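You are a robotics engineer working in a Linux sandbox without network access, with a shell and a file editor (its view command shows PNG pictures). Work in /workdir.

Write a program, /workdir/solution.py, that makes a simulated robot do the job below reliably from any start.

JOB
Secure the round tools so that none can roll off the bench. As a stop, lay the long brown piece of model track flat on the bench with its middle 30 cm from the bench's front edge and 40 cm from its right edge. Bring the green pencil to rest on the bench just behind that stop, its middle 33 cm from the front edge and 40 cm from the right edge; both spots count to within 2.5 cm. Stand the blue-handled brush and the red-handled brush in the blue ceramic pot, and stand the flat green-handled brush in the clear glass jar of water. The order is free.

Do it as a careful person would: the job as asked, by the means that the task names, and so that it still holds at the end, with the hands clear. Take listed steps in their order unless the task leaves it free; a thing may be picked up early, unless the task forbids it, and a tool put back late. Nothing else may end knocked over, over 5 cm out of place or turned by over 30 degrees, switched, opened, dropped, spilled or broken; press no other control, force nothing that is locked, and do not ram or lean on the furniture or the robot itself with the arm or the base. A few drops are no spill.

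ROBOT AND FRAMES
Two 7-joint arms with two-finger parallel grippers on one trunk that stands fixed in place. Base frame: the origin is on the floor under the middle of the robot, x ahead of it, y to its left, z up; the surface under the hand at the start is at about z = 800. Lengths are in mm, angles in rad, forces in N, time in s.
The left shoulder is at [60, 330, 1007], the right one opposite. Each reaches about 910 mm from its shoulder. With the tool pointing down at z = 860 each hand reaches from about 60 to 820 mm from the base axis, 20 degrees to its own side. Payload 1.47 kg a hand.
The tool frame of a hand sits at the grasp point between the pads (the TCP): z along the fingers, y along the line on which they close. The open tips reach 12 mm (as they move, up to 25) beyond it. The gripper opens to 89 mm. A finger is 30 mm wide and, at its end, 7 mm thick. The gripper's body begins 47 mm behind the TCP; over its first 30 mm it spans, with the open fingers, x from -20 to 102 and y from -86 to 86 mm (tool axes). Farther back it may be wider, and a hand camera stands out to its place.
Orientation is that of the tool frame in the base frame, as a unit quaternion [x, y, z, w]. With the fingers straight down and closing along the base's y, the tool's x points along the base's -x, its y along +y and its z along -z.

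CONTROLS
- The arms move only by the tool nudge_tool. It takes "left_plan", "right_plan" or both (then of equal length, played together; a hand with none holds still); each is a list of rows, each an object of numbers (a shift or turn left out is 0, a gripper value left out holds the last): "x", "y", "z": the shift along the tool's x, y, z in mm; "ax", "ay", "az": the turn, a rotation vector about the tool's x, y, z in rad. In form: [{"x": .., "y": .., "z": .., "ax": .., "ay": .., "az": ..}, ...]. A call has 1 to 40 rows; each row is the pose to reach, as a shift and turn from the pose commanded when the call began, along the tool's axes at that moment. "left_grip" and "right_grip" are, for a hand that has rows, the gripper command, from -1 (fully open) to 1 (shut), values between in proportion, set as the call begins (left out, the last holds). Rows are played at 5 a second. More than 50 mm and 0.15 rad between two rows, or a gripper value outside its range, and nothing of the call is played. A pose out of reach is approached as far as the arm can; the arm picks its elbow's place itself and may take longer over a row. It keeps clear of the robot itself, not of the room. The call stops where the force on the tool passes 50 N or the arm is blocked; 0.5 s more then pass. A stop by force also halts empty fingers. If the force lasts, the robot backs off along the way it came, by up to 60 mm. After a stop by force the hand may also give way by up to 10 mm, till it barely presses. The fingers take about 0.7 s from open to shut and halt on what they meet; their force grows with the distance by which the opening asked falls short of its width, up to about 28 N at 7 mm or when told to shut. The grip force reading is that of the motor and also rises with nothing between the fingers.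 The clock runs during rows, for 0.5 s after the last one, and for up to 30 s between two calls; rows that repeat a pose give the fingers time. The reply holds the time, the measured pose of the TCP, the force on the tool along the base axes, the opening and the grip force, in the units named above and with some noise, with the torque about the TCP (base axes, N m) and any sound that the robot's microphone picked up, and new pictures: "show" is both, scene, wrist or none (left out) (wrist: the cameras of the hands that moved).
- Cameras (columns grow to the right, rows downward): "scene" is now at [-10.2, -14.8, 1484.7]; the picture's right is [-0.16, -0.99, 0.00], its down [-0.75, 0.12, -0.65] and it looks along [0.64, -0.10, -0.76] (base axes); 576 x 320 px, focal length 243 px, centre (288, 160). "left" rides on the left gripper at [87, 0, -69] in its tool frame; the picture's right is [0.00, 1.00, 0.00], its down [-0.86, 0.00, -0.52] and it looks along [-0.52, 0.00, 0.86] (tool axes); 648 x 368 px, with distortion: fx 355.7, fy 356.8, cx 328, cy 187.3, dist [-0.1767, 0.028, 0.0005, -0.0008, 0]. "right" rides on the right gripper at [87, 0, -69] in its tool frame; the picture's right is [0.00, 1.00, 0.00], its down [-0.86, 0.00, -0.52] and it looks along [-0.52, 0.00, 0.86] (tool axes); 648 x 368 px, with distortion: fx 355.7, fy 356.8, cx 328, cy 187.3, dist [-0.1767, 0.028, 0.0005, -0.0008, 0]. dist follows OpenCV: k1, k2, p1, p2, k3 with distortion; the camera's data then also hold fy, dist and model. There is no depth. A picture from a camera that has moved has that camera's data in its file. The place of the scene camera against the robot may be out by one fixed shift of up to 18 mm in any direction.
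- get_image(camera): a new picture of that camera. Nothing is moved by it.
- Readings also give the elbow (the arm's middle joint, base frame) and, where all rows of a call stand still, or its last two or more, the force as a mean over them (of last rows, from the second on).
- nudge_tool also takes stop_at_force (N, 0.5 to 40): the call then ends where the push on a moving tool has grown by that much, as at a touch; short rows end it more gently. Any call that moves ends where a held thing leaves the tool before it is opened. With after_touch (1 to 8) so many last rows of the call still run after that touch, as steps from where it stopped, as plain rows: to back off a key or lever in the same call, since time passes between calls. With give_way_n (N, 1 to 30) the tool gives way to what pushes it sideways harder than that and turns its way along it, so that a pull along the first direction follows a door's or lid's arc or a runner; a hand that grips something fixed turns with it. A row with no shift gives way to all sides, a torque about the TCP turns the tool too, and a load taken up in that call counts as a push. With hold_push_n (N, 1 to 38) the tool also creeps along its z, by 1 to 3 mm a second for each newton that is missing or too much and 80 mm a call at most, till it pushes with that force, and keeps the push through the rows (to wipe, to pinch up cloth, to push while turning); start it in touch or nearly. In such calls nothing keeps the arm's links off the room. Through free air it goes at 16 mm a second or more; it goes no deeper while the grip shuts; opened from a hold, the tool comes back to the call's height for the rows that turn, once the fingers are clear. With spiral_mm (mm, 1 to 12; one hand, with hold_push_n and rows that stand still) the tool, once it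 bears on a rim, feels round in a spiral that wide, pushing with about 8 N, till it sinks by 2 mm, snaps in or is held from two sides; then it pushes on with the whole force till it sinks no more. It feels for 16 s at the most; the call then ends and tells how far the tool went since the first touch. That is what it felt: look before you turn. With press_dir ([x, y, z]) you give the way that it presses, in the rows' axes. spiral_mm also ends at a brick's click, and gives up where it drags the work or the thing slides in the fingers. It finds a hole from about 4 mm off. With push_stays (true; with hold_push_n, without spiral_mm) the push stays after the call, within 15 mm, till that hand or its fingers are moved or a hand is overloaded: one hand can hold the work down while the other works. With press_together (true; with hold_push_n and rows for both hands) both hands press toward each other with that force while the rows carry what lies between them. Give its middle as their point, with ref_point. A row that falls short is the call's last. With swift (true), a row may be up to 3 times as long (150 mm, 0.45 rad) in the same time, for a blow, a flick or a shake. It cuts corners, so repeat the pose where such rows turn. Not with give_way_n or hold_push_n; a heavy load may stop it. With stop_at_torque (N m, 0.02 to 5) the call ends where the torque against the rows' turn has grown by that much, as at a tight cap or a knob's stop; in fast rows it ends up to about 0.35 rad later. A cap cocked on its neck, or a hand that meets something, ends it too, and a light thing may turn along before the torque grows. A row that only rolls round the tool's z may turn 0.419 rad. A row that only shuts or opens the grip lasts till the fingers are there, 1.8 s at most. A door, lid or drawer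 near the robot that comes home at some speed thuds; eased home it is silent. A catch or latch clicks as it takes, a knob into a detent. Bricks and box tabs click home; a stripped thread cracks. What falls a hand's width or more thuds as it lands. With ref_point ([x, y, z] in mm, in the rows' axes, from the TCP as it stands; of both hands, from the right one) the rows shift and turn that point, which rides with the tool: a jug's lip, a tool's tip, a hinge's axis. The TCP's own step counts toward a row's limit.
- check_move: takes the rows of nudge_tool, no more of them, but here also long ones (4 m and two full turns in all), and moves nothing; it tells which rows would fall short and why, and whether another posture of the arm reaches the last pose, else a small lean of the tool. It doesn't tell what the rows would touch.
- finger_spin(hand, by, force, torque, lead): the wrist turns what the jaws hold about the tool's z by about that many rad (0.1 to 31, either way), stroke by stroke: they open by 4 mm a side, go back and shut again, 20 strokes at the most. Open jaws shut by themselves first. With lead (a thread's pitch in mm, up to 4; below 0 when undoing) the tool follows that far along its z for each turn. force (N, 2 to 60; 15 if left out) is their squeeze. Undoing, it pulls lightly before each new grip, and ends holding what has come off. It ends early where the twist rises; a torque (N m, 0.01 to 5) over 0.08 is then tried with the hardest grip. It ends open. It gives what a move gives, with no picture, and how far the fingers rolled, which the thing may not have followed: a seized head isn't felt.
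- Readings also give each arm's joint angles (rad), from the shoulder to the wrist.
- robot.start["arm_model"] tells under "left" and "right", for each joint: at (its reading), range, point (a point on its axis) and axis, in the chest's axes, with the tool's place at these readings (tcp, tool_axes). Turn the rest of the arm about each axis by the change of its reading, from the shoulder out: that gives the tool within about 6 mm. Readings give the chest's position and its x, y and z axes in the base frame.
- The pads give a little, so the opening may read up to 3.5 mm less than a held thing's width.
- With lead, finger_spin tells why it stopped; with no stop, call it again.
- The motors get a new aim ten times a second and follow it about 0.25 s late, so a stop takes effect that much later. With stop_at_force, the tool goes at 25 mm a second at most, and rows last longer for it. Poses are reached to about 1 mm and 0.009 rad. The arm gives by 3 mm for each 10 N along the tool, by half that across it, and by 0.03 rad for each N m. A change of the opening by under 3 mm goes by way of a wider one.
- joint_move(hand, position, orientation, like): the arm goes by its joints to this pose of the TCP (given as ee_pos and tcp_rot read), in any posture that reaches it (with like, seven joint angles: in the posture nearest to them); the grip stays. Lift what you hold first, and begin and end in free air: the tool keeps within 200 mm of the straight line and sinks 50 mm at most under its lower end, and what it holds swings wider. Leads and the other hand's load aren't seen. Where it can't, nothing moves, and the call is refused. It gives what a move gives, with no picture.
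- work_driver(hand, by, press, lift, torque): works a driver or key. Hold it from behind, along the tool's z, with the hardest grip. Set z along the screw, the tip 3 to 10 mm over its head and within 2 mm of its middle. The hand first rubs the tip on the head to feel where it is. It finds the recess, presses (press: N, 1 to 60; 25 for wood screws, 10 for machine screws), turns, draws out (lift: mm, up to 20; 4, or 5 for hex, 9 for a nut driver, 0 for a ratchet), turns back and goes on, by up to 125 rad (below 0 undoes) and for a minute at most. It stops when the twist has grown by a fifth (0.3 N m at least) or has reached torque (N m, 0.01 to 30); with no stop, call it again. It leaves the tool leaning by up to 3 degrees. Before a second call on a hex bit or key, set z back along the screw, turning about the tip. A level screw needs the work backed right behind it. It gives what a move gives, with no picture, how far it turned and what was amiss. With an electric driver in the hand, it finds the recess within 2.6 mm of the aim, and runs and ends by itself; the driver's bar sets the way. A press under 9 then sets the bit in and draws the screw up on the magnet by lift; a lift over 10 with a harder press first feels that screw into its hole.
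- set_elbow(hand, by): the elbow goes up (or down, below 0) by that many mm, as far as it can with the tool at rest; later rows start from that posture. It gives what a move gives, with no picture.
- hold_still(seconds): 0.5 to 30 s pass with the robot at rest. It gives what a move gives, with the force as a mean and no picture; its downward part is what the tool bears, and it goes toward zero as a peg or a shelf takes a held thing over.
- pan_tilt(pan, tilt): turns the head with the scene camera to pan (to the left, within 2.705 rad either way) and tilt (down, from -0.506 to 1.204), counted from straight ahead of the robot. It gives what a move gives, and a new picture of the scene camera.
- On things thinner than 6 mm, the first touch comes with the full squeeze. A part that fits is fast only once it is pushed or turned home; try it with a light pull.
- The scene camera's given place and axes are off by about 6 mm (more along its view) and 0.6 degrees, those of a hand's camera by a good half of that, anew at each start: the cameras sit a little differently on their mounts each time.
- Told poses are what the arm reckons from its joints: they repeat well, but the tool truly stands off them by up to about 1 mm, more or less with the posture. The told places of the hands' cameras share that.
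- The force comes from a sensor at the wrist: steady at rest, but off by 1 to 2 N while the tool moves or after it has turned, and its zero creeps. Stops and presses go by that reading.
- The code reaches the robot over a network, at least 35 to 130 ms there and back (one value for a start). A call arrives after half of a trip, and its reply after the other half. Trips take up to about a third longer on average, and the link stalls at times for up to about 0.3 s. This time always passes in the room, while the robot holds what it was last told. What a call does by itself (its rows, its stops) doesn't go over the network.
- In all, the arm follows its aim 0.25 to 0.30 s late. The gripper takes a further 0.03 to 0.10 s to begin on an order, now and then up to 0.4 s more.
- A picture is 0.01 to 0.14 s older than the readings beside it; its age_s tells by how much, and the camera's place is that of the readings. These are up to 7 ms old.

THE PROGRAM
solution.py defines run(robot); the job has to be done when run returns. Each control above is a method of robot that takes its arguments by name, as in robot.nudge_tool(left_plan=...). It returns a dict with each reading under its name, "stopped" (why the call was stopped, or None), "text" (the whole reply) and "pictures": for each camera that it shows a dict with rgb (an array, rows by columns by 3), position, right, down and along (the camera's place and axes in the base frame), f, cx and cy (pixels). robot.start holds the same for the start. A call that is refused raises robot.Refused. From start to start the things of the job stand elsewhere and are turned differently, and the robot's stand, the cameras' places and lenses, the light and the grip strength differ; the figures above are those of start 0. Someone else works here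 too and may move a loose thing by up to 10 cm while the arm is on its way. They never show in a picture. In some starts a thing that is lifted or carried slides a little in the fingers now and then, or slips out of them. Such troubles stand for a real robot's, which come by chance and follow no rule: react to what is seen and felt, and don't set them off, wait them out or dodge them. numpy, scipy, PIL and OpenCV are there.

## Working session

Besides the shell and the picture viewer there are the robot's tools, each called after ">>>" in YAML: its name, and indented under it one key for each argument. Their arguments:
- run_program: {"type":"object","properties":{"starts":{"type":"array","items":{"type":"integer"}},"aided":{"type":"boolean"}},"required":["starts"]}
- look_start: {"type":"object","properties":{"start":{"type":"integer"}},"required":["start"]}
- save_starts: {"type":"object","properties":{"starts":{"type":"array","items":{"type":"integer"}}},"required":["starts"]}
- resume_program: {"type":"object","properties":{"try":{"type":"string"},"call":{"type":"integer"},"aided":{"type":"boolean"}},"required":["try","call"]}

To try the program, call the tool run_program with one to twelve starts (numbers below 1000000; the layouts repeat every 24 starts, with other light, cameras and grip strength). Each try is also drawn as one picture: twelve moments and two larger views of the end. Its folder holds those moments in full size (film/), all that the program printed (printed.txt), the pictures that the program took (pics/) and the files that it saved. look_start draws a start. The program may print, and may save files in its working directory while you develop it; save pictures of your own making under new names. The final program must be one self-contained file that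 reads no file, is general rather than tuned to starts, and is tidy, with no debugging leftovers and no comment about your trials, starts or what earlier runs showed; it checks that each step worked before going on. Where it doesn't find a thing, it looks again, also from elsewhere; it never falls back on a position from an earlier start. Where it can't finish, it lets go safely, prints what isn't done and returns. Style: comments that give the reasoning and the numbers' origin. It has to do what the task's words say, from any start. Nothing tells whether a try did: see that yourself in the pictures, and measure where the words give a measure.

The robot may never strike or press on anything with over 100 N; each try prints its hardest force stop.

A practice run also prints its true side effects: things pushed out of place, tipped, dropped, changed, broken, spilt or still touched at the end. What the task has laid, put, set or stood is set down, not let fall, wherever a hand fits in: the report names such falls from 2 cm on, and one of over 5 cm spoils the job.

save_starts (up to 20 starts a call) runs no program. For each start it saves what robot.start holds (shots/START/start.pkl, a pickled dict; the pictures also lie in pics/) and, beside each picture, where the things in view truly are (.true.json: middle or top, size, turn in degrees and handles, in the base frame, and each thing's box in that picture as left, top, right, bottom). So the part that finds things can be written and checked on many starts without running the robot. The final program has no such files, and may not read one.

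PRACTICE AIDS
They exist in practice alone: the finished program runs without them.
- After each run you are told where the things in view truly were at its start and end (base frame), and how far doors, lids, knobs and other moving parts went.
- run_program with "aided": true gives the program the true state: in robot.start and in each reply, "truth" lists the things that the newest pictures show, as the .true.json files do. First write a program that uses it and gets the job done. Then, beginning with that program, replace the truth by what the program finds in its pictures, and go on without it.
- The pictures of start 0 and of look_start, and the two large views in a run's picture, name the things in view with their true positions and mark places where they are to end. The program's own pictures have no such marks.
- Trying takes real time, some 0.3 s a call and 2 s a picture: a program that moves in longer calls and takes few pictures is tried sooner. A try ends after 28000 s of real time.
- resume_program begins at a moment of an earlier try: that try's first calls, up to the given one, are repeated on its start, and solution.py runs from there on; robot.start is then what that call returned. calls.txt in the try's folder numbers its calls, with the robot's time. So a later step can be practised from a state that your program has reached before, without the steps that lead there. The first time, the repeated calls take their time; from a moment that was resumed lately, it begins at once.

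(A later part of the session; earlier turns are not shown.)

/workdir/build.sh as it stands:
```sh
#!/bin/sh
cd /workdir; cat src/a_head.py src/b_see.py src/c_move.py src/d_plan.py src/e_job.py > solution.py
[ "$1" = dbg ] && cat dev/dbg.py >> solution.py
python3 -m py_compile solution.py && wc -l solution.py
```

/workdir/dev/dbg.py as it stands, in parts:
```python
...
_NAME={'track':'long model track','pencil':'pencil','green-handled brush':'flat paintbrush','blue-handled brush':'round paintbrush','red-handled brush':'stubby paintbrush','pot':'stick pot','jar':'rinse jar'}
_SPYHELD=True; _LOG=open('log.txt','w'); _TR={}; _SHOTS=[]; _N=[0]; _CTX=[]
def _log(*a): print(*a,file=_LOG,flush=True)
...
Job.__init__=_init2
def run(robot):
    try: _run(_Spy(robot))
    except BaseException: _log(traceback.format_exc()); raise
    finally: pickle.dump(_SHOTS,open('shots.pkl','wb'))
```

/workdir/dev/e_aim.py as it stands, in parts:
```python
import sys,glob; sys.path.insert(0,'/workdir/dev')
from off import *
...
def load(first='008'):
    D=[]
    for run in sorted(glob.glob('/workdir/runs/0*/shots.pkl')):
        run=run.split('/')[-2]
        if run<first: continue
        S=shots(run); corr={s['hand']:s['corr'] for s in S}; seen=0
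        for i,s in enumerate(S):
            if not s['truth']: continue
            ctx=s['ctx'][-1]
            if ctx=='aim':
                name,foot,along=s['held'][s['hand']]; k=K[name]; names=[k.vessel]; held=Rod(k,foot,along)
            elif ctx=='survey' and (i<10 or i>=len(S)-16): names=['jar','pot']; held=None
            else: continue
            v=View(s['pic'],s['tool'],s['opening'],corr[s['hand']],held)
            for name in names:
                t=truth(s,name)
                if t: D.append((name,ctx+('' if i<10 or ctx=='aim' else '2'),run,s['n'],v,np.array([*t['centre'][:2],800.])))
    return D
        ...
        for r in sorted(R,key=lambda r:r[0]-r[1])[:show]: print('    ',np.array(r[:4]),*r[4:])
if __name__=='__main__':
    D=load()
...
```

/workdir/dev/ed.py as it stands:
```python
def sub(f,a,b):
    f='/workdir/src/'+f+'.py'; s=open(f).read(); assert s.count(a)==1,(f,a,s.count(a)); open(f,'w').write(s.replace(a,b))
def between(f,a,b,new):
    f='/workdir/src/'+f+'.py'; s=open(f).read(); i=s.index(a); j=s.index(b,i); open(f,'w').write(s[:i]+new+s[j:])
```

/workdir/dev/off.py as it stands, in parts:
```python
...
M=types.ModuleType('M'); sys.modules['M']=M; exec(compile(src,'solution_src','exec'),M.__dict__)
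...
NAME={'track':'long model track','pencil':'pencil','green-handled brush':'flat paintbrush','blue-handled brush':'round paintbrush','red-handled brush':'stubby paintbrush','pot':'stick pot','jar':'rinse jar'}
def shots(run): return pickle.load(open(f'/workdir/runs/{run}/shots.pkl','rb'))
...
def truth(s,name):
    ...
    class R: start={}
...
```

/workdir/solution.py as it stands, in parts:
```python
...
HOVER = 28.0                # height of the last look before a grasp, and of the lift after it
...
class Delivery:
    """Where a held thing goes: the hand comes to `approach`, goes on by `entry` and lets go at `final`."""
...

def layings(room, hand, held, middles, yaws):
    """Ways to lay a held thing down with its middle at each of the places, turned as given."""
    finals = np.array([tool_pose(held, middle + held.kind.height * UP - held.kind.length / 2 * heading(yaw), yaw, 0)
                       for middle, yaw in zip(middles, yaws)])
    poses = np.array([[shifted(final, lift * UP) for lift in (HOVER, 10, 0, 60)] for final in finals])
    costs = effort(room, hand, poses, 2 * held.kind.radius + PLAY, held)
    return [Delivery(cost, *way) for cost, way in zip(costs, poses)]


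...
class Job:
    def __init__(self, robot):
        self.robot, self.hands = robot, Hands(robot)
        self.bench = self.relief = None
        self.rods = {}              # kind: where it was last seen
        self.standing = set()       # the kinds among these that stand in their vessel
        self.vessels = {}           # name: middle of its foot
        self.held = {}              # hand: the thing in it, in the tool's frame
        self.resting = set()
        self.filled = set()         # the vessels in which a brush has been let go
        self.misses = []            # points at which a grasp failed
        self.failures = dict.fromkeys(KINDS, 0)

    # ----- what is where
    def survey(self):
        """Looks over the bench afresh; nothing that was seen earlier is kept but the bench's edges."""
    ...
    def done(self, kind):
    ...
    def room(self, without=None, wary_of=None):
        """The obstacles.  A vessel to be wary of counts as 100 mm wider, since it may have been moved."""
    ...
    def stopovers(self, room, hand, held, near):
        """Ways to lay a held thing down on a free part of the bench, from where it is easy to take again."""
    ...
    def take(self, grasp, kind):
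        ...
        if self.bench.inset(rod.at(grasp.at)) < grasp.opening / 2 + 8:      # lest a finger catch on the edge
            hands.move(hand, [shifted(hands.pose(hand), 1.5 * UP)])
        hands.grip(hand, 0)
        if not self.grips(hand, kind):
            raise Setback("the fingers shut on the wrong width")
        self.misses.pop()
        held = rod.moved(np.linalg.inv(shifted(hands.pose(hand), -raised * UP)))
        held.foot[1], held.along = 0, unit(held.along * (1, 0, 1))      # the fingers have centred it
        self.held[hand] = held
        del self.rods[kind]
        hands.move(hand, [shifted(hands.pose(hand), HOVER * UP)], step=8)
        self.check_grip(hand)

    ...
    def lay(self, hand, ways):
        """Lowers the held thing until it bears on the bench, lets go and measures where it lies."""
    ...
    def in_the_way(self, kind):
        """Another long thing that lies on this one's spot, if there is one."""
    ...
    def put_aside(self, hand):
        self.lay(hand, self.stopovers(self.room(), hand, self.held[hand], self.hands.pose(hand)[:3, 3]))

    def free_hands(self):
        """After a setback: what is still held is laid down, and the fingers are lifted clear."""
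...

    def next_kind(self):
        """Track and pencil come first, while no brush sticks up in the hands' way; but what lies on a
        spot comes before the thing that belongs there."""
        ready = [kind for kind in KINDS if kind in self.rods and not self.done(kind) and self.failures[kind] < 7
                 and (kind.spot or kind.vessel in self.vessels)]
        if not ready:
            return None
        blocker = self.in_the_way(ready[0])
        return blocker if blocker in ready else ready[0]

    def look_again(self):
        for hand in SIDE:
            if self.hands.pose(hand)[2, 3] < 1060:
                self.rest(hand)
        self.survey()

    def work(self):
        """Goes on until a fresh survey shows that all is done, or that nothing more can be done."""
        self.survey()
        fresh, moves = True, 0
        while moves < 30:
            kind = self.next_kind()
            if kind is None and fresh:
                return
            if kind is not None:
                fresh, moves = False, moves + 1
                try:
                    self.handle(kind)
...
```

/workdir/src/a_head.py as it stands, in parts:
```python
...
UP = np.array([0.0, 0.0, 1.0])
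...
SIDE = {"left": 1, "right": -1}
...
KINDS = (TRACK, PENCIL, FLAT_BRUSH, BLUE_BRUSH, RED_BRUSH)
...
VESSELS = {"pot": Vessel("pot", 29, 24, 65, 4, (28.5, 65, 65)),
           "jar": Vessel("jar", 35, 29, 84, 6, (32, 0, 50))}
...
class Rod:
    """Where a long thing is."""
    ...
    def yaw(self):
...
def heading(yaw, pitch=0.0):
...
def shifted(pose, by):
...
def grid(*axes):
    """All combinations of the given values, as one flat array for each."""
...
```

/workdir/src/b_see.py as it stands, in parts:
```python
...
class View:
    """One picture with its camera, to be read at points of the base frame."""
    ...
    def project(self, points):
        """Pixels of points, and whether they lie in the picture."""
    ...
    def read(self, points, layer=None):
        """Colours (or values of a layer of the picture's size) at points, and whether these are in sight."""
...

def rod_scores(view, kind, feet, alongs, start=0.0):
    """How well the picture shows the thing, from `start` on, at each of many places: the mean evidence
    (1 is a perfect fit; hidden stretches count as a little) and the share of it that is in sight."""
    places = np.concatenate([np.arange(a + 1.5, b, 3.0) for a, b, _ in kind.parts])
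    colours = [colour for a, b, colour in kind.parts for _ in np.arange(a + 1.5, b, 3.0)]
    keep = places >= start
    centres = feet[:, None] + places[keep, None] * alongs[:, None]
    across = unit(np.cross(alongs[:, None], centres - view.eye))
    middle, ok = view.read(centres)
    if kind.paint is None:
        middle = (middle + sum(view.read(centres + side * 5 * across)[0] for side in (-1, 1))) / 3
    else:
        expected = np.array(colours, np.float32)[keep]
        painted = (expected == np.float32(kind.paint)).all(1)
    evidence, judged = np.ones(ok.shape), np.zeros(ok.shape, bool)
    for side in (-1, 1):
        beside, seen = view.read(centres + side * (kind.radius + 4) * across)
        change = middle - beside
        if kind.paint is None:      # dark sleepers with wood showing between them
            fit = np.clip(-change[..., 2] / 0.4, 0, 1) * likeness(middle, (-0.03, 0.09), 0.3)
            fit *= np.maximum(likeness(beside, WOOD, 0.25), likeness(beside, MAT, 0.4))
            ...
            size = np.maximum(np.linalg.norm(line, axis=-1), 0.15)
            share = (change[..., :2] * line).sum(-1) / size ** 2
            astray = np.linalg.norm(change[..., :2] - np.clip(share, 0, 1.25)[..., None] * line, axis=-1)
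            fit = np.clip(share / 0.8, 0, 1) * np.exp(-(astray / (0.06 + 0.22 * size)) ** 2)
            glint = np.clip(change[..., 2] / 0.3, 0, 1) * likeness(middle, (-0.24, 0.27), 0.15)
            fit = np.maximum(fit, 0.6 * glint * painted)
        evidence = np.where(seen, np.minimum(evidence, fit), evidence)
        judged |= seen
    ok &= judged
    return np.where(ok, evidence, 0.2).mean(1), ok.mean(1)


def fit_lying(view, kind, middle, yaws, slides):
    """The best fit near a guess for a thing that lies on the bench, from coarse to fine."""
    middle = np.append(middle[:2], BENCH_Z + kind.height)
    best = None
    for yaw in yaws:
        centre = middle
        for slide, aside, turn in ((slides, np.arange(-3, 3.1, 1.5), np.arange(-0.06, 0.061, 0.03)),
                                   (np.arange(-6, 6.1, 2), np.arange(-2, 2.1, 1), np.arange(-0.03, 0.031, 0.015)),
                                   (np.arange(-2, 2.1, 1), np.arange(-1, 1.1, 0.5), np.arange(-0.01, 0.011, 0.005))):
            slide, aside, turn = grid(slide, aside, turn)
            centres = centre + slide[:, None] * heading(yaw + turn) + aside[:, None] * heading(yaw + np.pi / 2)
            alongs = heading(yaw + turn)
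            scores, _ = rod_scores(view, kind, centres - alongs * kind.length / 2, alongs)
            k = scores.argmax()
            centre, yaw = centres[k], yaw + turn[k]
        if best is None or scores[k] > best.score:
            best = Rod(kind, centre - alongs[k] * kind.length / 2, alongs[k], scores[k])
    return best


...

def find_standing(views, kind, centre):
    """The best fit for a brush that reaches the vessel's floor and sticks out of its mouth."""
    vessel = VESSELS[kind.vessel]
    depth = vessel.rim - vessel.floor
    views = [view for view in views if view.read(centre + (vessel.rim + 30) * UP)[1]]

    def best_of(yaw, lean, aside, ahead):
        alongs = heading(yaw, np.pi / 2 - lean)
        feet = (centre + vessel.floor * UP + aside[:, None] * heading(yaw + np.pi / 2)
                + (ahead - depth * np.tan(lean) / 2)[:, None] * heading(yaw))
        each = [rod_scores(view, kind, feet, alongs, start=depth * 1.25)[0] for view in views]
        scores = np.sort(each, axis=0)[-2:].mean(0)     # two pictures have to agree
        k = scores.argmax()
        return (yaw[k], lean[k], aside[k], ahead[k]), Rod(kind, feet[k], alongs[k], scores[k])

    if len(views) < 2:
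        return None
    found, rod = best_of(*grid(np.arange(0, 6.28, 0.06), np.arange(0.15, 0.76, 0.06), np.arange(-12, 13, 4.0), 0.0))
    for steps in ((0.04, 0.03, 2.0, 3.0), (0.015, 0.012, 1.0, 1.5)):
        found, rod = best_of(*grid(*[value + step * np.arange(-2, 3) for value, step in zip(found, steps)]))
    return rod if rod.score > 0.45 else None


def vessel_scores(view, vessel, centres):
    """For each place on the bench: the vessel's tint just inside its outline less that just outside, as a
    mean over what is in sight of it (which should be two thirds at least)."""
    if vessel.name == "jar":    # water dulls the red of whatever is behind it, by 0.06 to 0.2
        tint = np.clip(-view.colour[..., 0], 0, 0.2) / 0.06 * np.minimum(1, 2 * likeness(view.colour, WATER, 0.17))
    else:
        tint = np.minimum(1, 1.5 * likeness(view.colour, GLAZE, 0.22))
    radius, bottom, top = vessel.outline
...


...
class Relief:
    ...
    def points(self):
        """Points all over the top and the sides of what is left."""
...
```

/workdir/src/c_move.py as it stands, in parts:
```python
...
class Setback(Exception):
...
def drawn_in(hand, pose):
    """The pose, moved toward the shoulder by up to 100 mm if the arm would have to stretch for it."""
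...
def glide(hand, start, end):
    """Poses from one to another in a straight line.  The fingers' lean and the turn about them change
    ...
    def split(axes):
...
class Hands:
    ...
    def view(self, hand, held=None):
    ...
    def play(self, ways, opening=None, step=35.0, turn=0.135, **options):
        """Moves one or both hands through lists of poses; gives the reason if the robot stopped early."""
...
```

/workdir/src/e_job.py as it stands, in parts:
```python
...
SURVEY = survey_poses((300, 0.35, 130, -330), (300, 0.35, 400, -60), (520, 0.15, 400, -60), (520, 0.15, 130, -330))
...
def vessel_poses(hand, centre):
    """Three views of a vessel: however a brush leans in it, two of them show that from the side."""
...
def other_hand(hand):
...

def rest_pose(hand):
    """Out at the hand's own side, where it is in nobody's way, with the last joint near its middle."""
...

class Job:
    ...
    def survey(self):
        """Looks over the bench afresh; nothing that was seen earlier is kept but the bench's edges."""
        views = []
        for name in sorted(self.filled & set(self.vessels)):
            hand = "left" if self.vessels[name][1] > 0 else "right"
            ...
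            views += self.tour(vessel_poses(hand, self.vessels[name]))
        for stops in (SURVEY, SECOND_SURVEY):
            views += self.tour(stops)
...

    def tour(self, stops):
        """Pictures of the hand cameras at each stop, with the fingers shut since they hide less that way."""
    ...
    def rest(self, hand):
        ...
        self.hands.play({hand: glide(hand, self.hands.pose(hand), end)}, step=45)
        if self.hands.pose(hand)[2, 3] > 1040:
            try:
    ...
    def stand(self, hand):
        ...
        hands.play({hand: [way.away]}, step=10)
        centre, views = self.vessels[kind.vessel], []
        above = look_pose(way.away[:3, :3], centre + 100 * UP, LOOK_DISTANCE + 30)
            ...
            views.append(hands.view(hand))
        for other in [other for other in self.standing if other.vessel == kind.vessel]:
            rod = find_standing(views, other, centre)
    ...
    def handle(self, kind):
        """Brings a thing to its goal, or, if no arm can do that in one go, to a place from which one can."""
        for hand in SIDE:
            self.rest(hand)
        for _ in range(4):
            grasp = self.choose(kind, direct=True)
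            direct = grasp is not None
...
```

```bash
cd /workdir; cat > dev/e_stand.py <<'E'
import sys,glob; sys.path.insert(0,'/workdir/dev')
from off import *
K={k.name:k for k in KINDS}
def load(first='009'):
    D=[]
    for run in sorted(glob.glob('/workdir/runs/0*/shots.pkl')):
        run=run.split('/')[-2]
        if run<first: continue
        S=shots(run); groups=[]; last=None
        for s in S:
            if s['ctx'][-1]=='spy': continue
            c=s['ctx'][-1]
            if c!=last: groups.append((c,[]))
            groups[-1][1].append(s); last=c
        for c,G in groups:
            if c not in('stand','survey') or not G[0]['truth']: continue
            T={t['name']:t for s in G for t in s['truth']}
            V=[View(s['pic'],s['tool'],s['opening'],s['corr']) for s in G]
            for k in KINDS:
                if k.vessel and NAME[k.vessel] in T and (c=='survey' or G[0]['truth'] and truth(G[0],k.vessel)):
                    cen=np.array([*T[NAME[k.vessel]]['centre'][:2],800.]); t=T.get(NAME[k.name])
                    st=t is not None and t['centre'][2]>860 and np.linalg.norm(np.array(t['centre'][:2])-cen[:2])<40
                    if c=='stand' and np.linalg.norm((G[0]['tool'][:3,3]-cen)[:2])>200: continue
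                    D.append((run,G[0]['n'],c,k,cen,V,t if st else None))
    return D
if __name__=='__main__':
    exec(open('/workdir/src/b_see.py').read().replace('return rod if rod.score > 0.45 else None','return rod'),M.__dict__)
    D=load(sys.argv[1] if len(sys.argv)>1 else '010'); R={}
    for run,n,c,k,cen,V,t in D:
        r=M.find_standing(V,k,cen)
        if r is None: 
            print('no views',run,n,c,k.name); continue
        R.setdefault((k.name,c,t is not None),[]).append((r.score,np.linalg.norm(r.middle-t['centre']) if t else 0,run,n))
    for key,v in sorted(R.items()):
        v.sort(reverse=not key[2]); print(key,len(v),np.array([x[0] for x in v])[:12],'err max',round(max(x[1] for x in v),1),v[0][2:])
E
time python dev/e_stand.py
```

```text
no views 010_start1 2 survey green-handled brush
no views 010_start1 34 survey green-handled brush
no views 010_start5 2 survey green-handled brush
no views 010_start6 2 survey green-handled brush
no views 010_start7 2 survey green-handled brush
no views 011_start11 2 survey green-handled brush
no views 011_start11 34 survey green-handled brush
no views 011_start11 124 survey green-handled brush
no views 011_start11 170 survey green-handled brush
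no views 011_start11 216 survey green-handled brush
no views 011_start11 262 survey green-handled brush
no views 011_start11 308 survey green-handled brush
no views 011_start11 354 survey green-handled brush
no views 011_start11 400 survey green-handled brush
no views 011_start28 2 survey green-handled brush
no views 011_start28 41 survey green-handled brush
no views 011_start28 153 stand green-handled brush
no views 011_start28 184 stand green-handled brush
('blue-handled brush', 'stand', True) 22 [0.52 0.55 0.59 0.61 0.62 0.65 0.68 0.68 0.68 0.69 0.69 0.69] err max 13.6 ('010_start7', 146)
('blue-handled brush', 'survey', False) 24 [0.44 0.43 0.42 0.41 0.41 0.41 0.4  0.39 0.39 0.39 0.38 0.38] err max 0 ('011_start28', 41)
('blue-handled brush', 'survey', True) 11 [0.56 0.65 0.69 0.69 0.79 0.8  0.91 0.91 0.92 0.93 0.98] err max 31.7 ('011_start10', 182)
('green-handled brush', 'stand', True) 10 [0.5  0.51 0.51 0.51 0.55 0.61 0.65 0.65 0.66 0.78] err max 58.1 ('011_start9', 120)
('green-handled brush', 'survey', False) 8 [0.4  0.37 0.37 0.31 0.3  0.3  0.3  0.3 ] err max 0 ('010_start2', 2)
('green-handled brush', 'survey', True) 11 [0.8  0.83 0.83 0.88 0.89 0.95 0.95 0.96 0.98 0.98 1.  ] err max 46.2 ('011_start27', 152)
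('red-handled brush', 'stand', False) 11 [0.42 0.23 0.22 0.21 0.21 0.2  0.2  0.18 0.18 0.15 0.12] err max 0 ('011_start8', 127)
('red-handled brush', 'stand', True) 11 [0.57 0.58 0.59 0.6  0.6  0.62 0.64 0.65 0.72 0.77 0.9 ] err max 14.6 ('011_start27', 248)
('red-handled brush', 'survey', False) 24 [0.43 0.41 0.38 0.37 0.37 0.36 0.36 0.36 0.36 0.35 0.34 0.34] err max 0 ('011_start28', 41)
('red-handled brush', 'survey', True) 11 [0.52 0.59 0.6  0.64 0.68 0.68 0.68 0.74 0.79 0.94 0.96] err max 16.2 ('011_start10', 182)
real	0m50.520s
user	0m50.370s
sys	0m1.800s
```

```bash
cd /workdir; cat > /tmp/t2.py <<'E'
import sys; sys.path.insert(0,'/workdir/dev')
from e_stand import *
import pickle
exec(open('/workdir/src/b_see.py').read().replace('return rod if rod.score > 0.45 else None','return rod'),M.__dict__)
D=load('010'); ims=[]
want=[('011_start9',120,'green'),('011_start27',152,'green'),('011_start10',182,'blue'),('010_start7',146,'blue')]
for run,n,c,k,cen,V,t in D:
    if (run,n,k.name.split('-')[0]) in want:
        r=M.find_standing(V,k,cen); print(run,n,k.name,r.middle,np.degrees(r.yaw),r.along,r.score,t['centre'],t['yaw'],t['tilt'],cen)
        S=[s for s in shots(run) if s['n']>=n and s['ctx'][-1]==c][:len(V)]
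        row=[]
        for s,v in zip(S,V):
            px,ok=v.read(cen+100*UP)[0],v.read(cen+100*UP)[1]
            if not ok: continue
            im=np.ascontiguousarray(np.asarray(s['pic']['rgb'],np.uint8)).copy()
            for p in v.project(r.points()[8::3])[0]: cv2.circle(im,tuple(p.astype(int)),2,(255,255,0),-1)
            u,w=v.project(cen+100*UP)[0].astype(int); im=np.pad(im,((150,150),(150,150),(0,0))); row.append(im[w:w+300,u:u+300])
        row=(row+[np.zeros((300,300,3),np.uint8)]*5)[:5]; ims.append(np.hstack(row))
Image.fromarray(np.vstack(ims)).save('/tmp/a.png')
E
python /tmp/t2.py
```

```text
010_start7 146 blue-handled brush [209.44  72.28 878.58] 103.705360918679 [-0.13  0.54  0.83] 0.5155782685304682 [205.0, 72.0, 879.0] 108.0 59 [221.  46. 800.]
011_start10 182 blue-handled brush [286.71 470.18 881.19] -139.69772777219848 [-0.39 -0.33  0.86] 0.5585135125477487 [282.0, 473.0, 878.0] -157.0 54 [310. 486. 800.]
011_start27 152 green-handled brush [577.6   85.91 887.48] -117.35237376209639 [-0.24 -0.46  0.86] 0.7977951851583296 [577.0, 92.0, 884.0] 74.0 56 [582. 114. 800.]
011_start9 120 green-handled brush [587.29 118.98 881.74] 59.58761069360562 [0.31 0.52 0.8 ] 0.5003559289539079 [566.0, 65.0, 884.0] 75.0 56 [572.  87. 800.]
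```

View /tmp/a.png

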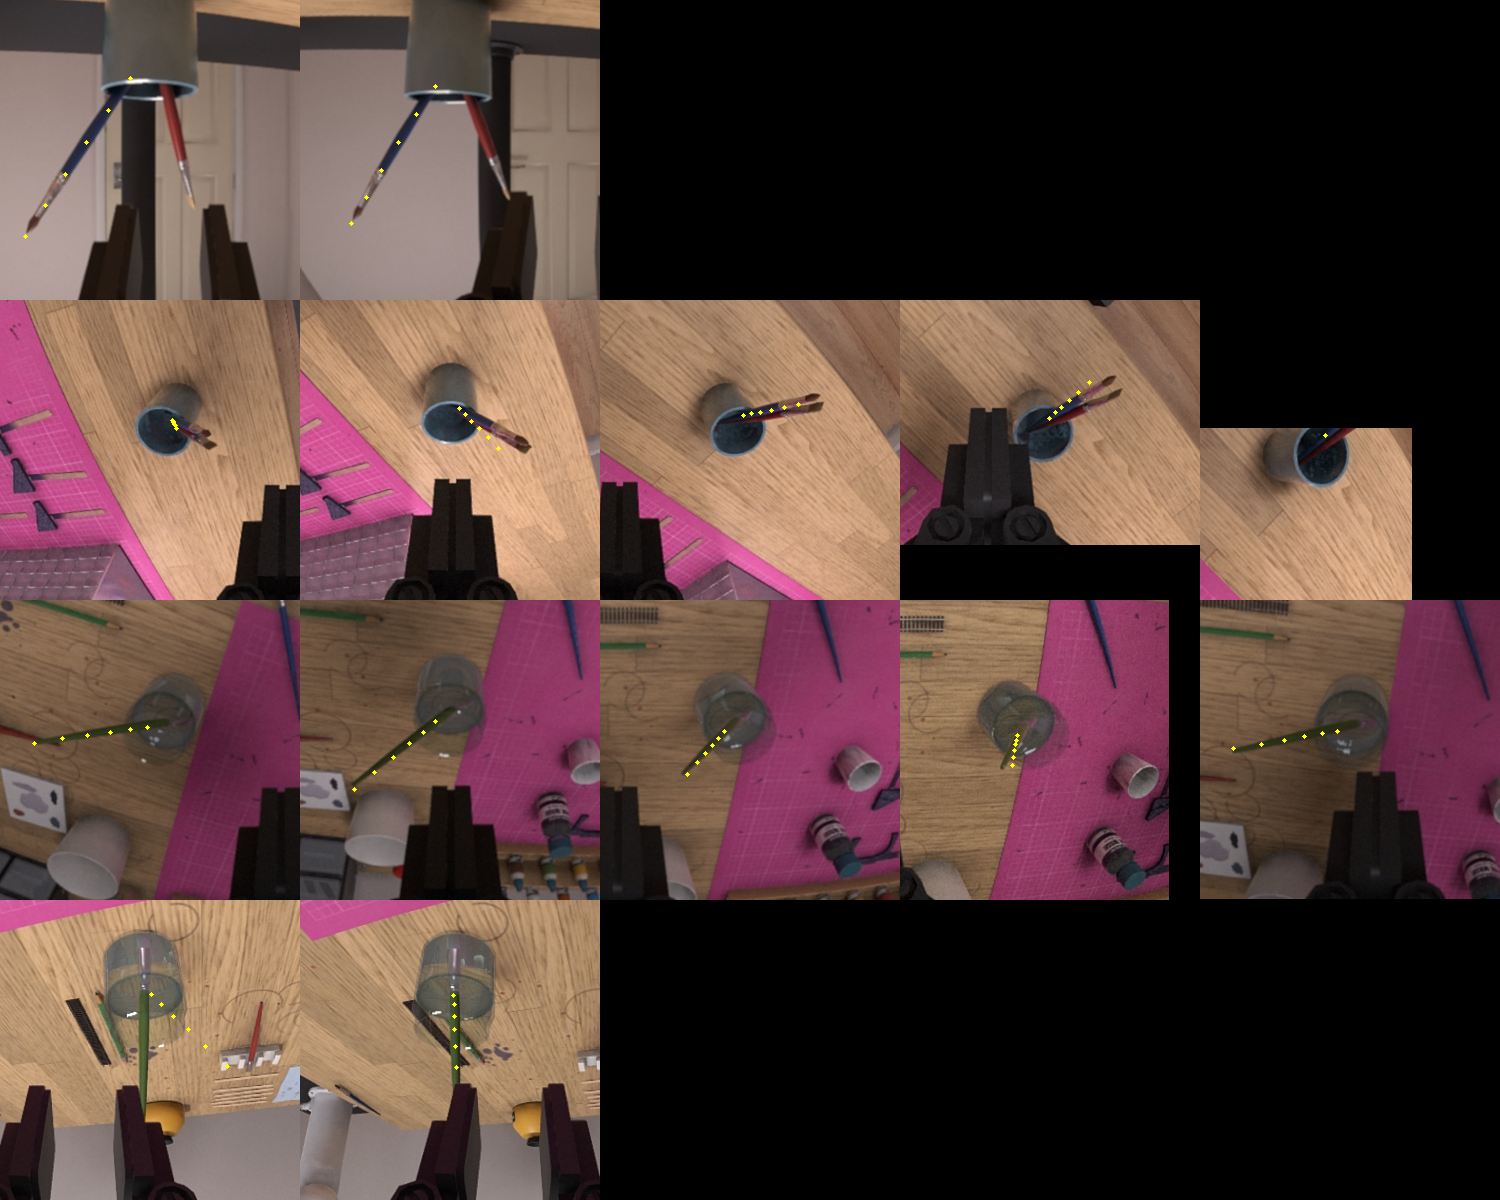

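```bash
cd /workdir; cat > /tmp/t3.py <<'E'
import sys; sys.path.insert(0,'/workdir/dev')
from e_stand import *
import dataclasses, multiprocessing as mp
D=[d for d in load('010') if d[2]=='survey']
def fs(views,kind,centre,painted,top,start):
    vessel = VESSELS[kind.vessel]
    depth = vessel.rim - vessel.floor
    views = [view for view in views if view.read(centre + (vessel.rim + 30) * UP)[1]]
    k2=dataclasses.replace(kind,parts=tuple(p for p in kind.parts if p[2]==kind.paint)) if painted else kind
    def fits(yaw, lean, aside, ahead):
        alongs = heading(yaw, np.pi / 2 - lean)
        feet = (centre + vessel.floor * UP + aside[:, None] * heading(yaw + np.pi / 2)
                + (ahead - depth * np.tan(lean) / 2)[:, None] * heading(yaw))
        each = np.sort([rod_scores(view, k2, feet, alongs, start=depth * start)[0] for view in views],axis=0)
        return each[-3:].mean(0),each[-2],feet,alongs
    if len(views)<2: return None
    G=np.array(grid(np.arange(0, 6.28, 0.06), np.arange(0.15, 0.76, 0.06), np.arange(-12, 13, 4.0), 0.0))
    sc=fits(*G)[0]; best=None
    for k in np.argsort(-sc)[:top]:
        found=G[:,k]
        for steps in ((0.04, 0.03, 2.0, 3.0), (0.015, 0.012, 1.0, 1.5)):
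            H=np.array(grid(*[value + step * np.arange(-2, 3) for value, step in zip(found, steps)]))
            s,second,feet,alongs=fits(*H); i=s.argmax(); found=H[:,i]
        if best is None or s[i]>best[0]: best=(s[i],Rod(kind,feet[i],alongs[i],second[i]))
    return best[1]
def one(a):
    i,args=a; run,n,c,k,cen,V,t=D[i]
    rng=np.random.default_rng(i); r=fs(V,k,cen+np.append(rng.normal(0,2,2),0),*args)
    return r and ((k.name[:5],t is not None),(r.score,np.linalg.norm(r.middle-t['centre']) if t else 0,run,n))
for args in ((0,1,1.25),(0,6,1.25),(1,6,1.25),(1,6,1.0)):
    print(args); R={}
    with mp.Pool(4) as p:
        for x in p.map(one,[(i,args) for i in range(len(D))]):
            if x: R.setdefault(x[0],[]).append(x[1])
    for key,v in sorted(R.items()):
        v.sort(reverse=not key[1]); print('  ',key,len(v),np.array([x[0] for x in v])[:8],'err',np.sort([x[1] for x in v])[-3:].round(),v[0][2:])
E
nproc; time OMP_NUM_THREADS=1 python - <<'E'
import cv2; cv2.setNumThreads(0)
exec(open('/tmp/t3.py').read())
E
```

```text
2
(0, 1, 1.25)
   ('blue-', False) 24 [0.23 0.2  0.2  0.2  0.18 0.18 0.14 0.12] err [0 0 0] ('011_start28', 41)
   ('blue-', True) 11 [0.46 0.51 0.6  0.63 0.65 0.71 0.87 0.91] err [3. 4. 4.] ('011_start10', 182)
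   ('green', False) 8 [0.2  0.2  0.19 0.03 0.03 0.01 0.01 0.01] err [0 0 0] ('011_start9', 34)
   ('green', True) 11 [0.83 0.83 0.85 0.85 0.89 0.92 0.92 0.93] err [5. 6. 7.] ('011_start27', 152)
   ('red-h', False) 24 [0.3  0.22 0.2  0.2  0.2  0.2  0.19 0.18] err [0 0 0] ('011_start27', 152)
   ('red-h', True) 11 [0.51 0.53 0.57 0.62 0.63 0.63 0.64 0.67] err [6. 6. 8.] ('011_start10', 182)
(0, 6, 1.25)
   ('blue-', False) 24 [0.23 0.2  0.2  0.2  0.19 0.18 0.18 0.18] err [0 0 0] ('011_start28', 41)
   ('blue-', True) 11 [0.46 0.51 0.6  0.6  0.65 0.7  0.87 0.91] err [3. 3. 4.] ('011_start10', 182)
   ('green', False) 8 [0.2  0.2  0.2  0.19 0.04 0.03 0.02 0.01] err [0 0 0] ('011_start9', 34)
   ('green', True) 11 [0.83 0.86 0.86 0.86 0.89 0.92 0.92 0.93] err [6. 7. 7.] ('011_start9', 203)
   ('red-h', False) 24 [0.34 0.21 0.21 0.2  0.19 0.18 0.18 0.16] err [0 0 0] ('011_start8', 2)
   ('red-h', True) 11 [0.5  0.52 0.55 0.61 0.61 0.64 0.64 0.67] err [5. 7. 8.] ('011_start10', 182)
(1, 6, 1.25)
   ('blue-', False) 24 [0.29 0.25 0.24 0.2  0.2  0.18 0.18 0.18] err [0 0 0] ('011_start27', 152)
   ('blue-', True) 11 [0.71 0.77 0.78 0.83 0.92 0.93 0.96 0.98] err [ 8.  9. 10.] ('011_start10', 182)
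   ('green', False) 8 [0.2  0.2  0.2  0.19 0.04 0.03 0.02 0.01] err [0 0 0] ('011_start9', 34)
   ('green', True) 11 [0.83 0.86 0.86 0.86 0.89 0.92 0.92 0.93] err [6. 7. 7.] ('011_start9', 203)
   ('red-h', False) 24 [0.24 0.23 0.2  0.2  0.18 0.18 0.18 0.17] err [0 0 0] ('011_start27', 152)
   ('red-h', True) 11 [0.75 0.84 0.85 0.87 0.88 0.88 0.89 0.93] err [6. 8. 9.] ('010_start1', 184)
(1, 6, 1.0)
   ('blue-', False) 24 [0.27 0.25 0.23 0.2  0.2  0.19 0.17 0.17] err [0 0 0] ('011_start27', 152)
   ('blue-', True) 11 [0.74 0.8  0.8  0.84 0.91 0.91 0.91 0.93] err [ 7.  8. 10.] ('011_start28', 191)
   ('green', False) 8 [0.19 0.19 0.17 0.16 0.03 0.03 0.01 0.  ] err [0 0 0] ('011_start27', 34)
   ('green', True) 11 [0.81 0.83 0.86 0.87 0.88 0.92 0.93 0.94] err [4. 6. 6.] ('011_start9', 203)
   ('red-h', False) 24 [0.25 0.23 0.23 0.21 0.21 0.2  0.2  0.19] err [0 0 0] ('011_start27', 152)
   ('red-h', True) 11 [0.75 0.82 0.84 0.85 0.87 0.88 0.88 0.89] err [6. 8. 9.] ('010_start1', 184)
real	1m45.400s
user	3m17.896s
sys	0m2.728s
```

```bash
cd /workdir; PYTHONPATH=dev python - <<'E'
from ed import *
between('b_see','def rod_scores','    across = unit','''def rod_scores(view, kind, feet, alongs, parts=None):
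    """How well the picture shows the thing, or the given parts of it, at each of many places: the mean
    evidence, where 1 is a perfect fit and hidden stretches count as a little."""
    places, colours = zip(*[(place, colour) for a, b, colour in parts or kind.parts for place in np.arange(a + 1.5, b, 3.0)])
    centres = feet[:, None] + np.array(places)[:, None] * alongs[:, None]
''')
sub('b_see','np.array(colours, np.float32)[keep]','np.array(colours, np.float32)')
sub('b_see','''    ok &= judged
    return np.where(ok, evidence, 0.2).mean(1), ok.mean(1)''','''    return np.where(ok & judged, evidence, 0.2).mean(1)''')
sub('b_see','scores, _ = rod_scores(view','scores = rod_scores(view')
between('b_see','def find_standing','def vessel_scores','''def find_standing(views, kind, centre):
    """The best fit for a brush that reaches the vessel's floor and sticks out of its mouth.  It goes by the
    paint over the rim, which two pictures have to show."""
    vessel = VESSELS[kind.vessel]
    depth = vessel.rim - vessel.floor
    views = [view for view in views if view.read(centre + (vessel.rim + 30) * UP)[1]]
    handle = [(1.1 * depth, end, colour) for _, end, colour in kind.parts if colour == kind.paint]

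    def best_of(yaw, lean, aside, ahead):
        alongs = heading(yaw, np.pi / 2 - lean)
        feet = (centre + vessel.floor * UP + aside[:, None] * heading(yaw + np.pi / 2)
                + (ahead - depth * np.tan(lean) / 2)[:, None] * heading(yaw))
        scores = np.sort([rod_scores(view, kind, feet, alongs, handle) for view in views], axis=0)
        k = scores[-3:].sum(0).argmax()
        return (yaw[k], lean[k], aside[k], ahead[k]), Rod(kind, feet[k], alongs[k], scores[-2, k])

    if len(views) < 2:
        return None
    found, rod = best_of(*grid(np.arange(0, 6.28, 0.06), np.arange(0.15, 0.76, 0.06), np.arange(-12, 13, 4.0), 0.0))
    for steps in ((0.04, 0.03, 2.0, 3.0), (0.015, 0.012, 1.0, 1.5)):
        found, rod = best_of(*grid(*[value + step * np.arange(-2, 3) for value, step in zip(found, steps)]))
    return rod if rod.score > 0.5 else None


''')
between('e_job','''        views = []
        for name in sorted(self.filled''','        for stops in (SURVEY','''        for hand in SIDE:
            self.rise(hand)
        views = [view for name in sorted(self.filled & set(self.vessels)) for view in self.vessel_views(name)]
''')
sub('e_job','''    def tour(self, stops):''','''    def vessel_views(self, name):
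        hand = "left" if self.vessels[name][1] > 0 else "right"
        self.rest(other_hand(hand))
        self.rise(hand)
        return self.tour(vessel_poses(hand, self.vessels[name]))

    def tour(self, stops):''')
between('e_job','    def rest','        if self.hands.pose(hand)[2, 3] > 1040','''    def rise(self, hand):
        """Lifts an empty hand over all that stands on the bench, straight up at first."""
        pose = self.hands.pose(hand)
        rise = 1060 - pose[2, 3]
        if rise > 0:
            self.hands.play({hand: [shifted(pose, min(50, rise) * UP), drawn_in(hand, shifted(pose, rise * UP))]}, step=45)

    def rest(self, hand):
        """Takes an empty hand out of the way, and sets the arm back to a plain elbow-up posture."""
        if hand in self.resting:
            return
        self.rise(hand)
        end = rest_pose(hand)
        self.hands.play({hand: glide(hand, self.hands.pose(hand), end)}, step=45)
''')
between('e_job','        centre, views = self.vessels[kind.vessel], []','        for other in [other for','''        centre, views = self.vessels[kind.vessel], self.vessel_views(kind.vessel)
''')
E
grep -n "look_again" src/*.py
```

```text
src/e_job.py:474:    def look_again(self):
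src/e_job.py:497:            self.look_again()
```

```bash
cd /workdir; PYTHONPATH=dev python - <<'E'
from ed import *
sub('e_job','''        for hand in SIDE:
            self.rise(hand)
        views = [view for name''','''        for hand in SIDE:
            if self.hands.pose(hand)[2, 3] < 1040:
                self.rest(hand)
        views = [view for name''')
sub('e_job','''        self.misses = []            # points at which a grasp failed
        self.failures = dict.fromkeys(KINDS, 0)
''','''        self.taken_at = None        # the pose in which the last thing was gripped
        self.misses = []            # points at which a grasp failed, or from which a vessel was not seen
        self.tries = dict.fromkeys(KINDS, 0)
''')
sub('e_job','''        self.held[hand] = held
        del self.rods[kind]''','''        self.held[hand], self.taken_at = held, hands.pose(hand)
        del self.rods[kind]''')
sub('e_job','''        self.lay(hand, self.stopovers(self.room(), hand, self.held[hand], self.hands.pose(hand)[:3, 3]))
''','''        """Lays the held thing on a stopover, or failing that back where it was."""
        ways = self.stopovers(self.room(), hand, self.held[hand], self.hands.pose(hand)[:3, 3])
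        self.lay(hand, ways + [Delivery(0.0, *laying_poses(self.taken_at))])
''')
sub('d_plan','''def layings(room''','''def laying_poses(final):
    return [shifted(final, lift * UP) for lift in (HOVER, 10, 0, 60)]


def layings(room''')
sub('d_plan','''np.array([[shifted(final, lift * UP) for lift in (HOVER, 10, 0, 60)] for final in finals])''','''np.array([laying_poses(final) for final in finals])''')
between('e_job','    def next_kind','def run(robot)','''    def next_kind(self):
        """Track and pencil come first, while no brush sticks up in the hands' way; but what lies on a spot
        comes before the thing that belongs there, and what has failed three times waits for the others."""
        ready = [kind for kind in KINDS if kind in self.rods and not self.done(kind) and self.tries[kind] < 9
                 and (kind.spot or kind.vessel in self.vessels)]
        if not ready:
            return None
        kind = min(ready, key=lambda kind: self.tries[kind] // 3)
        blocker = self.in_the_way(kind)
        return blocker if blocker in ready else kind

    def work(self):
        """Goes on until a fresh survey shows that all is done, or that nothing more can be done."""
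        while True:
            self.survey()
            if self.next_kind() is None:
                return
            try:
                while (kind := self.next_kind()) is not None:
                    self.tries[kind] += 1
                    self.handle(kind)
            except (Setback, self.robot.Refused) as setback:
                print(f"The {kind.name}: {setback}.")
                self.free_hands()


''')
E
./build.sh dbg; sed -i 's/_SPYHELD=True/_SPYHELD=False/' dev/dbg.py; ./build.sh dbg; python -m pyflakes solution.py 2>&1 | head
```

```text
1435 solution.py
1435 solution.py
python3.13: No module named pyflakes
```

>>> run_program:
  starts: [11,27,4,3]
  aided: true

```text
start 11: the program ran to its end; ended at 371 s after 188 calls; force stops 0; side effects: none; picture: runs/012_start11/film.png
truly, at the start (base frame, mm): long model track middle [414.0, -260.0, 802.0], turned -90.0 degrees; hobby bench middle [668.0, 547.0, 400.0], turned -90.0 degrees; pencil middle [586.0, 30.0, 804.0], turned -90.0 degrees; round paintbrush middle [396.0, -48.0, 804.0], turned -73.0 degrees; stick pot middle [404.0, 302.0, 833.0], turned 12.0 degrees; stubby paintbrush middle [700.0, -105.0, 812.0], turned -90.0 degrees; flat paintbrush middle [579.0, 287.0, 806.0], turned -106.0 degrees; rinse jar middle [717.0, 104.0, 842.0], turned 36.0 degrees; shaker cup middle [550.0, -370.0, 865.0], slid to -0.0 (shut 0.0, open 4.0); paint shaker middle [550.0, -370.0, 828.0], turned -90.0 degrees
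truly, at the end (base frame, mm): long model track middle [486.0, -55.0, 802.0], turned -90.0 degrees; hobby bench middle [668.0, 547.0, 400.0], turned -90.0 degrees; pencil middle [517.0, -53.0, 804.0], turned -90.0 degrees; round paintbrush middle [428.0, 321.0, 878.0], turned 33.0 degrees; stick pot middle [404.0, 302.0, 833.0], turned 12.0 degrees; stubby paintbrush middle [390.0, 325.0, 875.0], turned 107.0 degrees; flat paintbrush middle [739.0, 104.0, 884.0], turned 179.0 degrees; rinse jar middle [717.0, 104.0, 842.0], turned 36.0 degrees
truly, parts that move: shaker cup slides from 0 (shut) to 4 (open) mm: -0 at the start, -0 to -0 on the way, -0 at the end; dial turns from 0 (shut) to 355 (open) degrees: 0 at the start, 0 to 0 on the way, 0 at the end
All five things are in place.

start 27: the program ran to its end; ended at 518 s after 254 calls; force stops 0; side effects: none; picture: runs/012_start27/film.png
truly, at the start (base frame, mm): long model track middle [360.0, -383.0, 802.0], turned -90.0 degrees; hobby bench middle [668.0, 547.0, 400.0], turned -90.0 degrees; pencil middle [303.0, -139.0, 804.0], turned -90.0 degrees; round paintbrush middle [458.0, -291.0, 804.0], turned 106.0 degrees; stick pot middle [354.0, 404.0, 833.0], turned -37.0 degrees; stubby paintbrush middle [700.0, -105.0, 812.0], turned -90.0 degrees; flat paintbrush middle [533.0, 259.0, 806.0], turned 26.0 degrees; rinse jar middle [582.0, 114.0, 842.0], turned -23.0 degrees; shaker cup middle [550.0, -370.0, 865.0], slid to -0.0 (shut 0.0, open 4.0); paint shaker middle [550.0, -370.0, 828.0], turned -90.0 degrees; brush rest middle [700.0, -150.0, 810.0], turned -90.0 degrees; stirring stick middle [710.0, -250.0, 801.0], turned 0.0 degrees; craft stick middle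 [710.0, -300.0, 801.0], turned -2.0 degrees; craft stick middle [714.0, -323.0, 801.0], turned 2.0 degrees; craft stick middle [718.0, -346.0, 801.0], turned 1.0 degrees; craft stick middle [710.0, -369.0, 801.0], turned -1.0 degrees
truly, at the end (base frame, mm): long model track middle [489.0, -51.0, 802.0], turned -90.0 degrees; hobby bench middle [668.0, 547.0, 400.0], turned -90.0 degrees; pencil middle [520.0, -51.0, 804.0], turned -90.0 degrees; round paintbrush middle [353.0, 434.0, 878.0], turned 90.0 degrees; stick pot middle [354.0, 404.0, 833.0], turned -37.0 degrees; stubby paintbrush middle [362.0, 430.0, 875.0], turned 83.0 degrees; flat paintbrush middle [603.0, 108.0, 884.0], turned 167.0 degrees; rinse jar middle [582.0, 114.0, 842.0], turned -23.0 degrees; booth fan switch middle [656.0, 742.0, 1181.0], turned to -24.0 degrees (shut -24.0, open 24.0); booth light switch middle [670.0, 688.0, 1181.0], turned to 24.0 degrees (shut -24.0, open 24.0)
truly, parts that move: shaker cup slides from 0 (shut) to 4 (open) mm: -0 at the start, -0 to -0 on the way, -0 at the end; booth light switch turns from -24 (shut) to 24 (open) degrees: 24 at the start, 24 to 24 on the way, 24 at the end; third bench drawer unit drawer slides from 0 (shut) to 475 (open) mm: 0 at the start, 0 to 0 on the way, 0 at the end; booth fan switch turns from -24 (shut) to 24 (open) degrees: -24 at the start, -24 to -24 on the way, -24 at the end
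The track: the right hand did not get there: stopped in row 16 (right hand): the held thing left the tool; the commanded pose is now the measured one.
The pencil: it is not between the fingers.
All five things are in place.

start 4: the program ran to its end; ended at 383 s after 191 calls; force stops 0; side effects: none; picture: runs/012_start4/film.png
truly, at the start (base frame, mm): long model track middle [406.0, -154.0, 802.0], turned -90.0 degrees; hobby bench middle [668.0, 547.0, 400.0], turned -90.0 degrees; pencil middle [263.0, 36.0, 804.0], turned -90.0 degrees; round paintbrush middle [271.0, -294.0, 804.0], turned 1.0 degrees; stick pot middle [409.0, 144.0, 833.0], turned 3.0 degrees; stubby paintbrush middle [700.0, -105.0, 812.0], turned -90.0 degrees; flat paintbrush middle [658.0, 355.0, 806.0], turned -4.0 degrees; rinse jar middle [704.0, 90.0, 842.0], turned -7.0 degrees; shaker cup middle [550.0, -370.0, 865.0], slid to -0.0 (shut 0.0, open 4.0); paint shaker middle [550.0, -370.0, 828.0], turned -90.0 degrees
truly, at the end (base frame, mm): long model track middle [490.0, -43.0, 802.0], turned 90.0 degrees; hobby bench middle [668.0, 547.0, 400.0], turned -90.0 degrees; pencil middle [522.0, -52.0, 804.0], turned -90.0 degrees; round paintbrush middle [438.0, 134.0, 878.0], turned -21.0 degrees; stick pot middle [409.0, 144.0, 833.0], turned 3.0 degrees; stubby paintbrush middle [428.0, 124.0, 875.0], turned -31.0 degrees; flat paintbrush middle [726.0, 96.0, 884.0], turned -167.0 degrees; rinse jar middle [704.0, 90.0, 842.0], turned -7.0 degrees
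truly, parts that move: shaker cup slides from 0 (shut) to 4 (open) mm: -0 at the start, -0 to -0 on the way, -0 at the end; second bench drawer unit drawer slides from 0 (shut) to 475 (open) mm: 0 at the start, 0 to 0 on the way, 0 at the end; dial turns from 0 (shut) to 355 (open) degrees: 0 at the start, 0 to 0 on the way, 0 at the end
All five things are in place.

start 3: the program ran to its end; ended at 375 s after 198 calls; force stops 0; side effects: none; picture: runs/012_start3/film.png
truly, at the start (base frame, mm): long model track middle [360.0, -383.0, 802.0], turned -90.0 degrees; hobby bench middle [668.0, 547.0, 400.0], turned -90.0 degrees; pencil middle [303.0, -139.0, 804.0], turned -90.0 degrees; round paintbrush middle [458.0, -291.0, 804.0], turned 106.0 degrees; stick pot middle [354.0, 404.0, 833.0], turned -37.0 degrees; stubby paintbrush middle [700.0, -105.0, 812.0], turned -90.0 degrees; flat paintbrush middle [533.0, 259.0, 806.0], turned 26.0 degrees; rinse jar middle [582.0, 114.0, 842.0], turned -23.0 degrees; shaker cup middle [550.0, -370.0, 865.0], slid to -0.0 (shut 0.0, open 4.0); paint shaker middle [550.0, -370.0, 828.0], turned -90.0 degrees; brush rest middle [700.0, -150.0, 810.0], turned -90.0 degrees; stirring stick middle [710.0, -250.0, 801.0], turned 0.0 degrees; craft stick middle [710.0, -300.0, 801.0], turned -2.0 degrees; craft stick middle [714.0, -323.0, 801.0], turned 2.0 degrees; craft stick middle [718.0, -346.0, 801.0], turned 1.0 degrees; craft stick middle [710.0, -369.0, 801.0], turned -1.0 degrees
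truly, at the end (base frame, mm): long model track middle [489.0, -52.0, 802.0], turned 90.0 degrees; hobby bench middle [668.0, 547.0, 400.0], turned -90.0 degrees; pencil middle [519.0, -48.0, 804.0], turned -90.0 degrees; round paintbrush middle [350.0, 434.0, 880.0], turned 113.0 degrees; stick pot middle [354.0, 404.0, 833.0], turned -37.0 degrees; stubby paintbrush middle [377.0, 419.0, 874.0], turned 39.0 degrees; flat paintbrush middle [603.0, 107.0, 884.0], turned 166.0 degrees; rinse jar middle [582.0, 114.0, 842.0], turned -23.0 degrees
truly, parts that move: shaker cup slides from 0 (shut) to 4 (open) mm: -0 at the start, -0 to -0 on the way, -0 at the end; second bench drawer unit drawer slides from 0 (shut) to 475 (open) mm: 0 at the start, 0 to 0 on the way, 0 at the end
All five things are in place.
```

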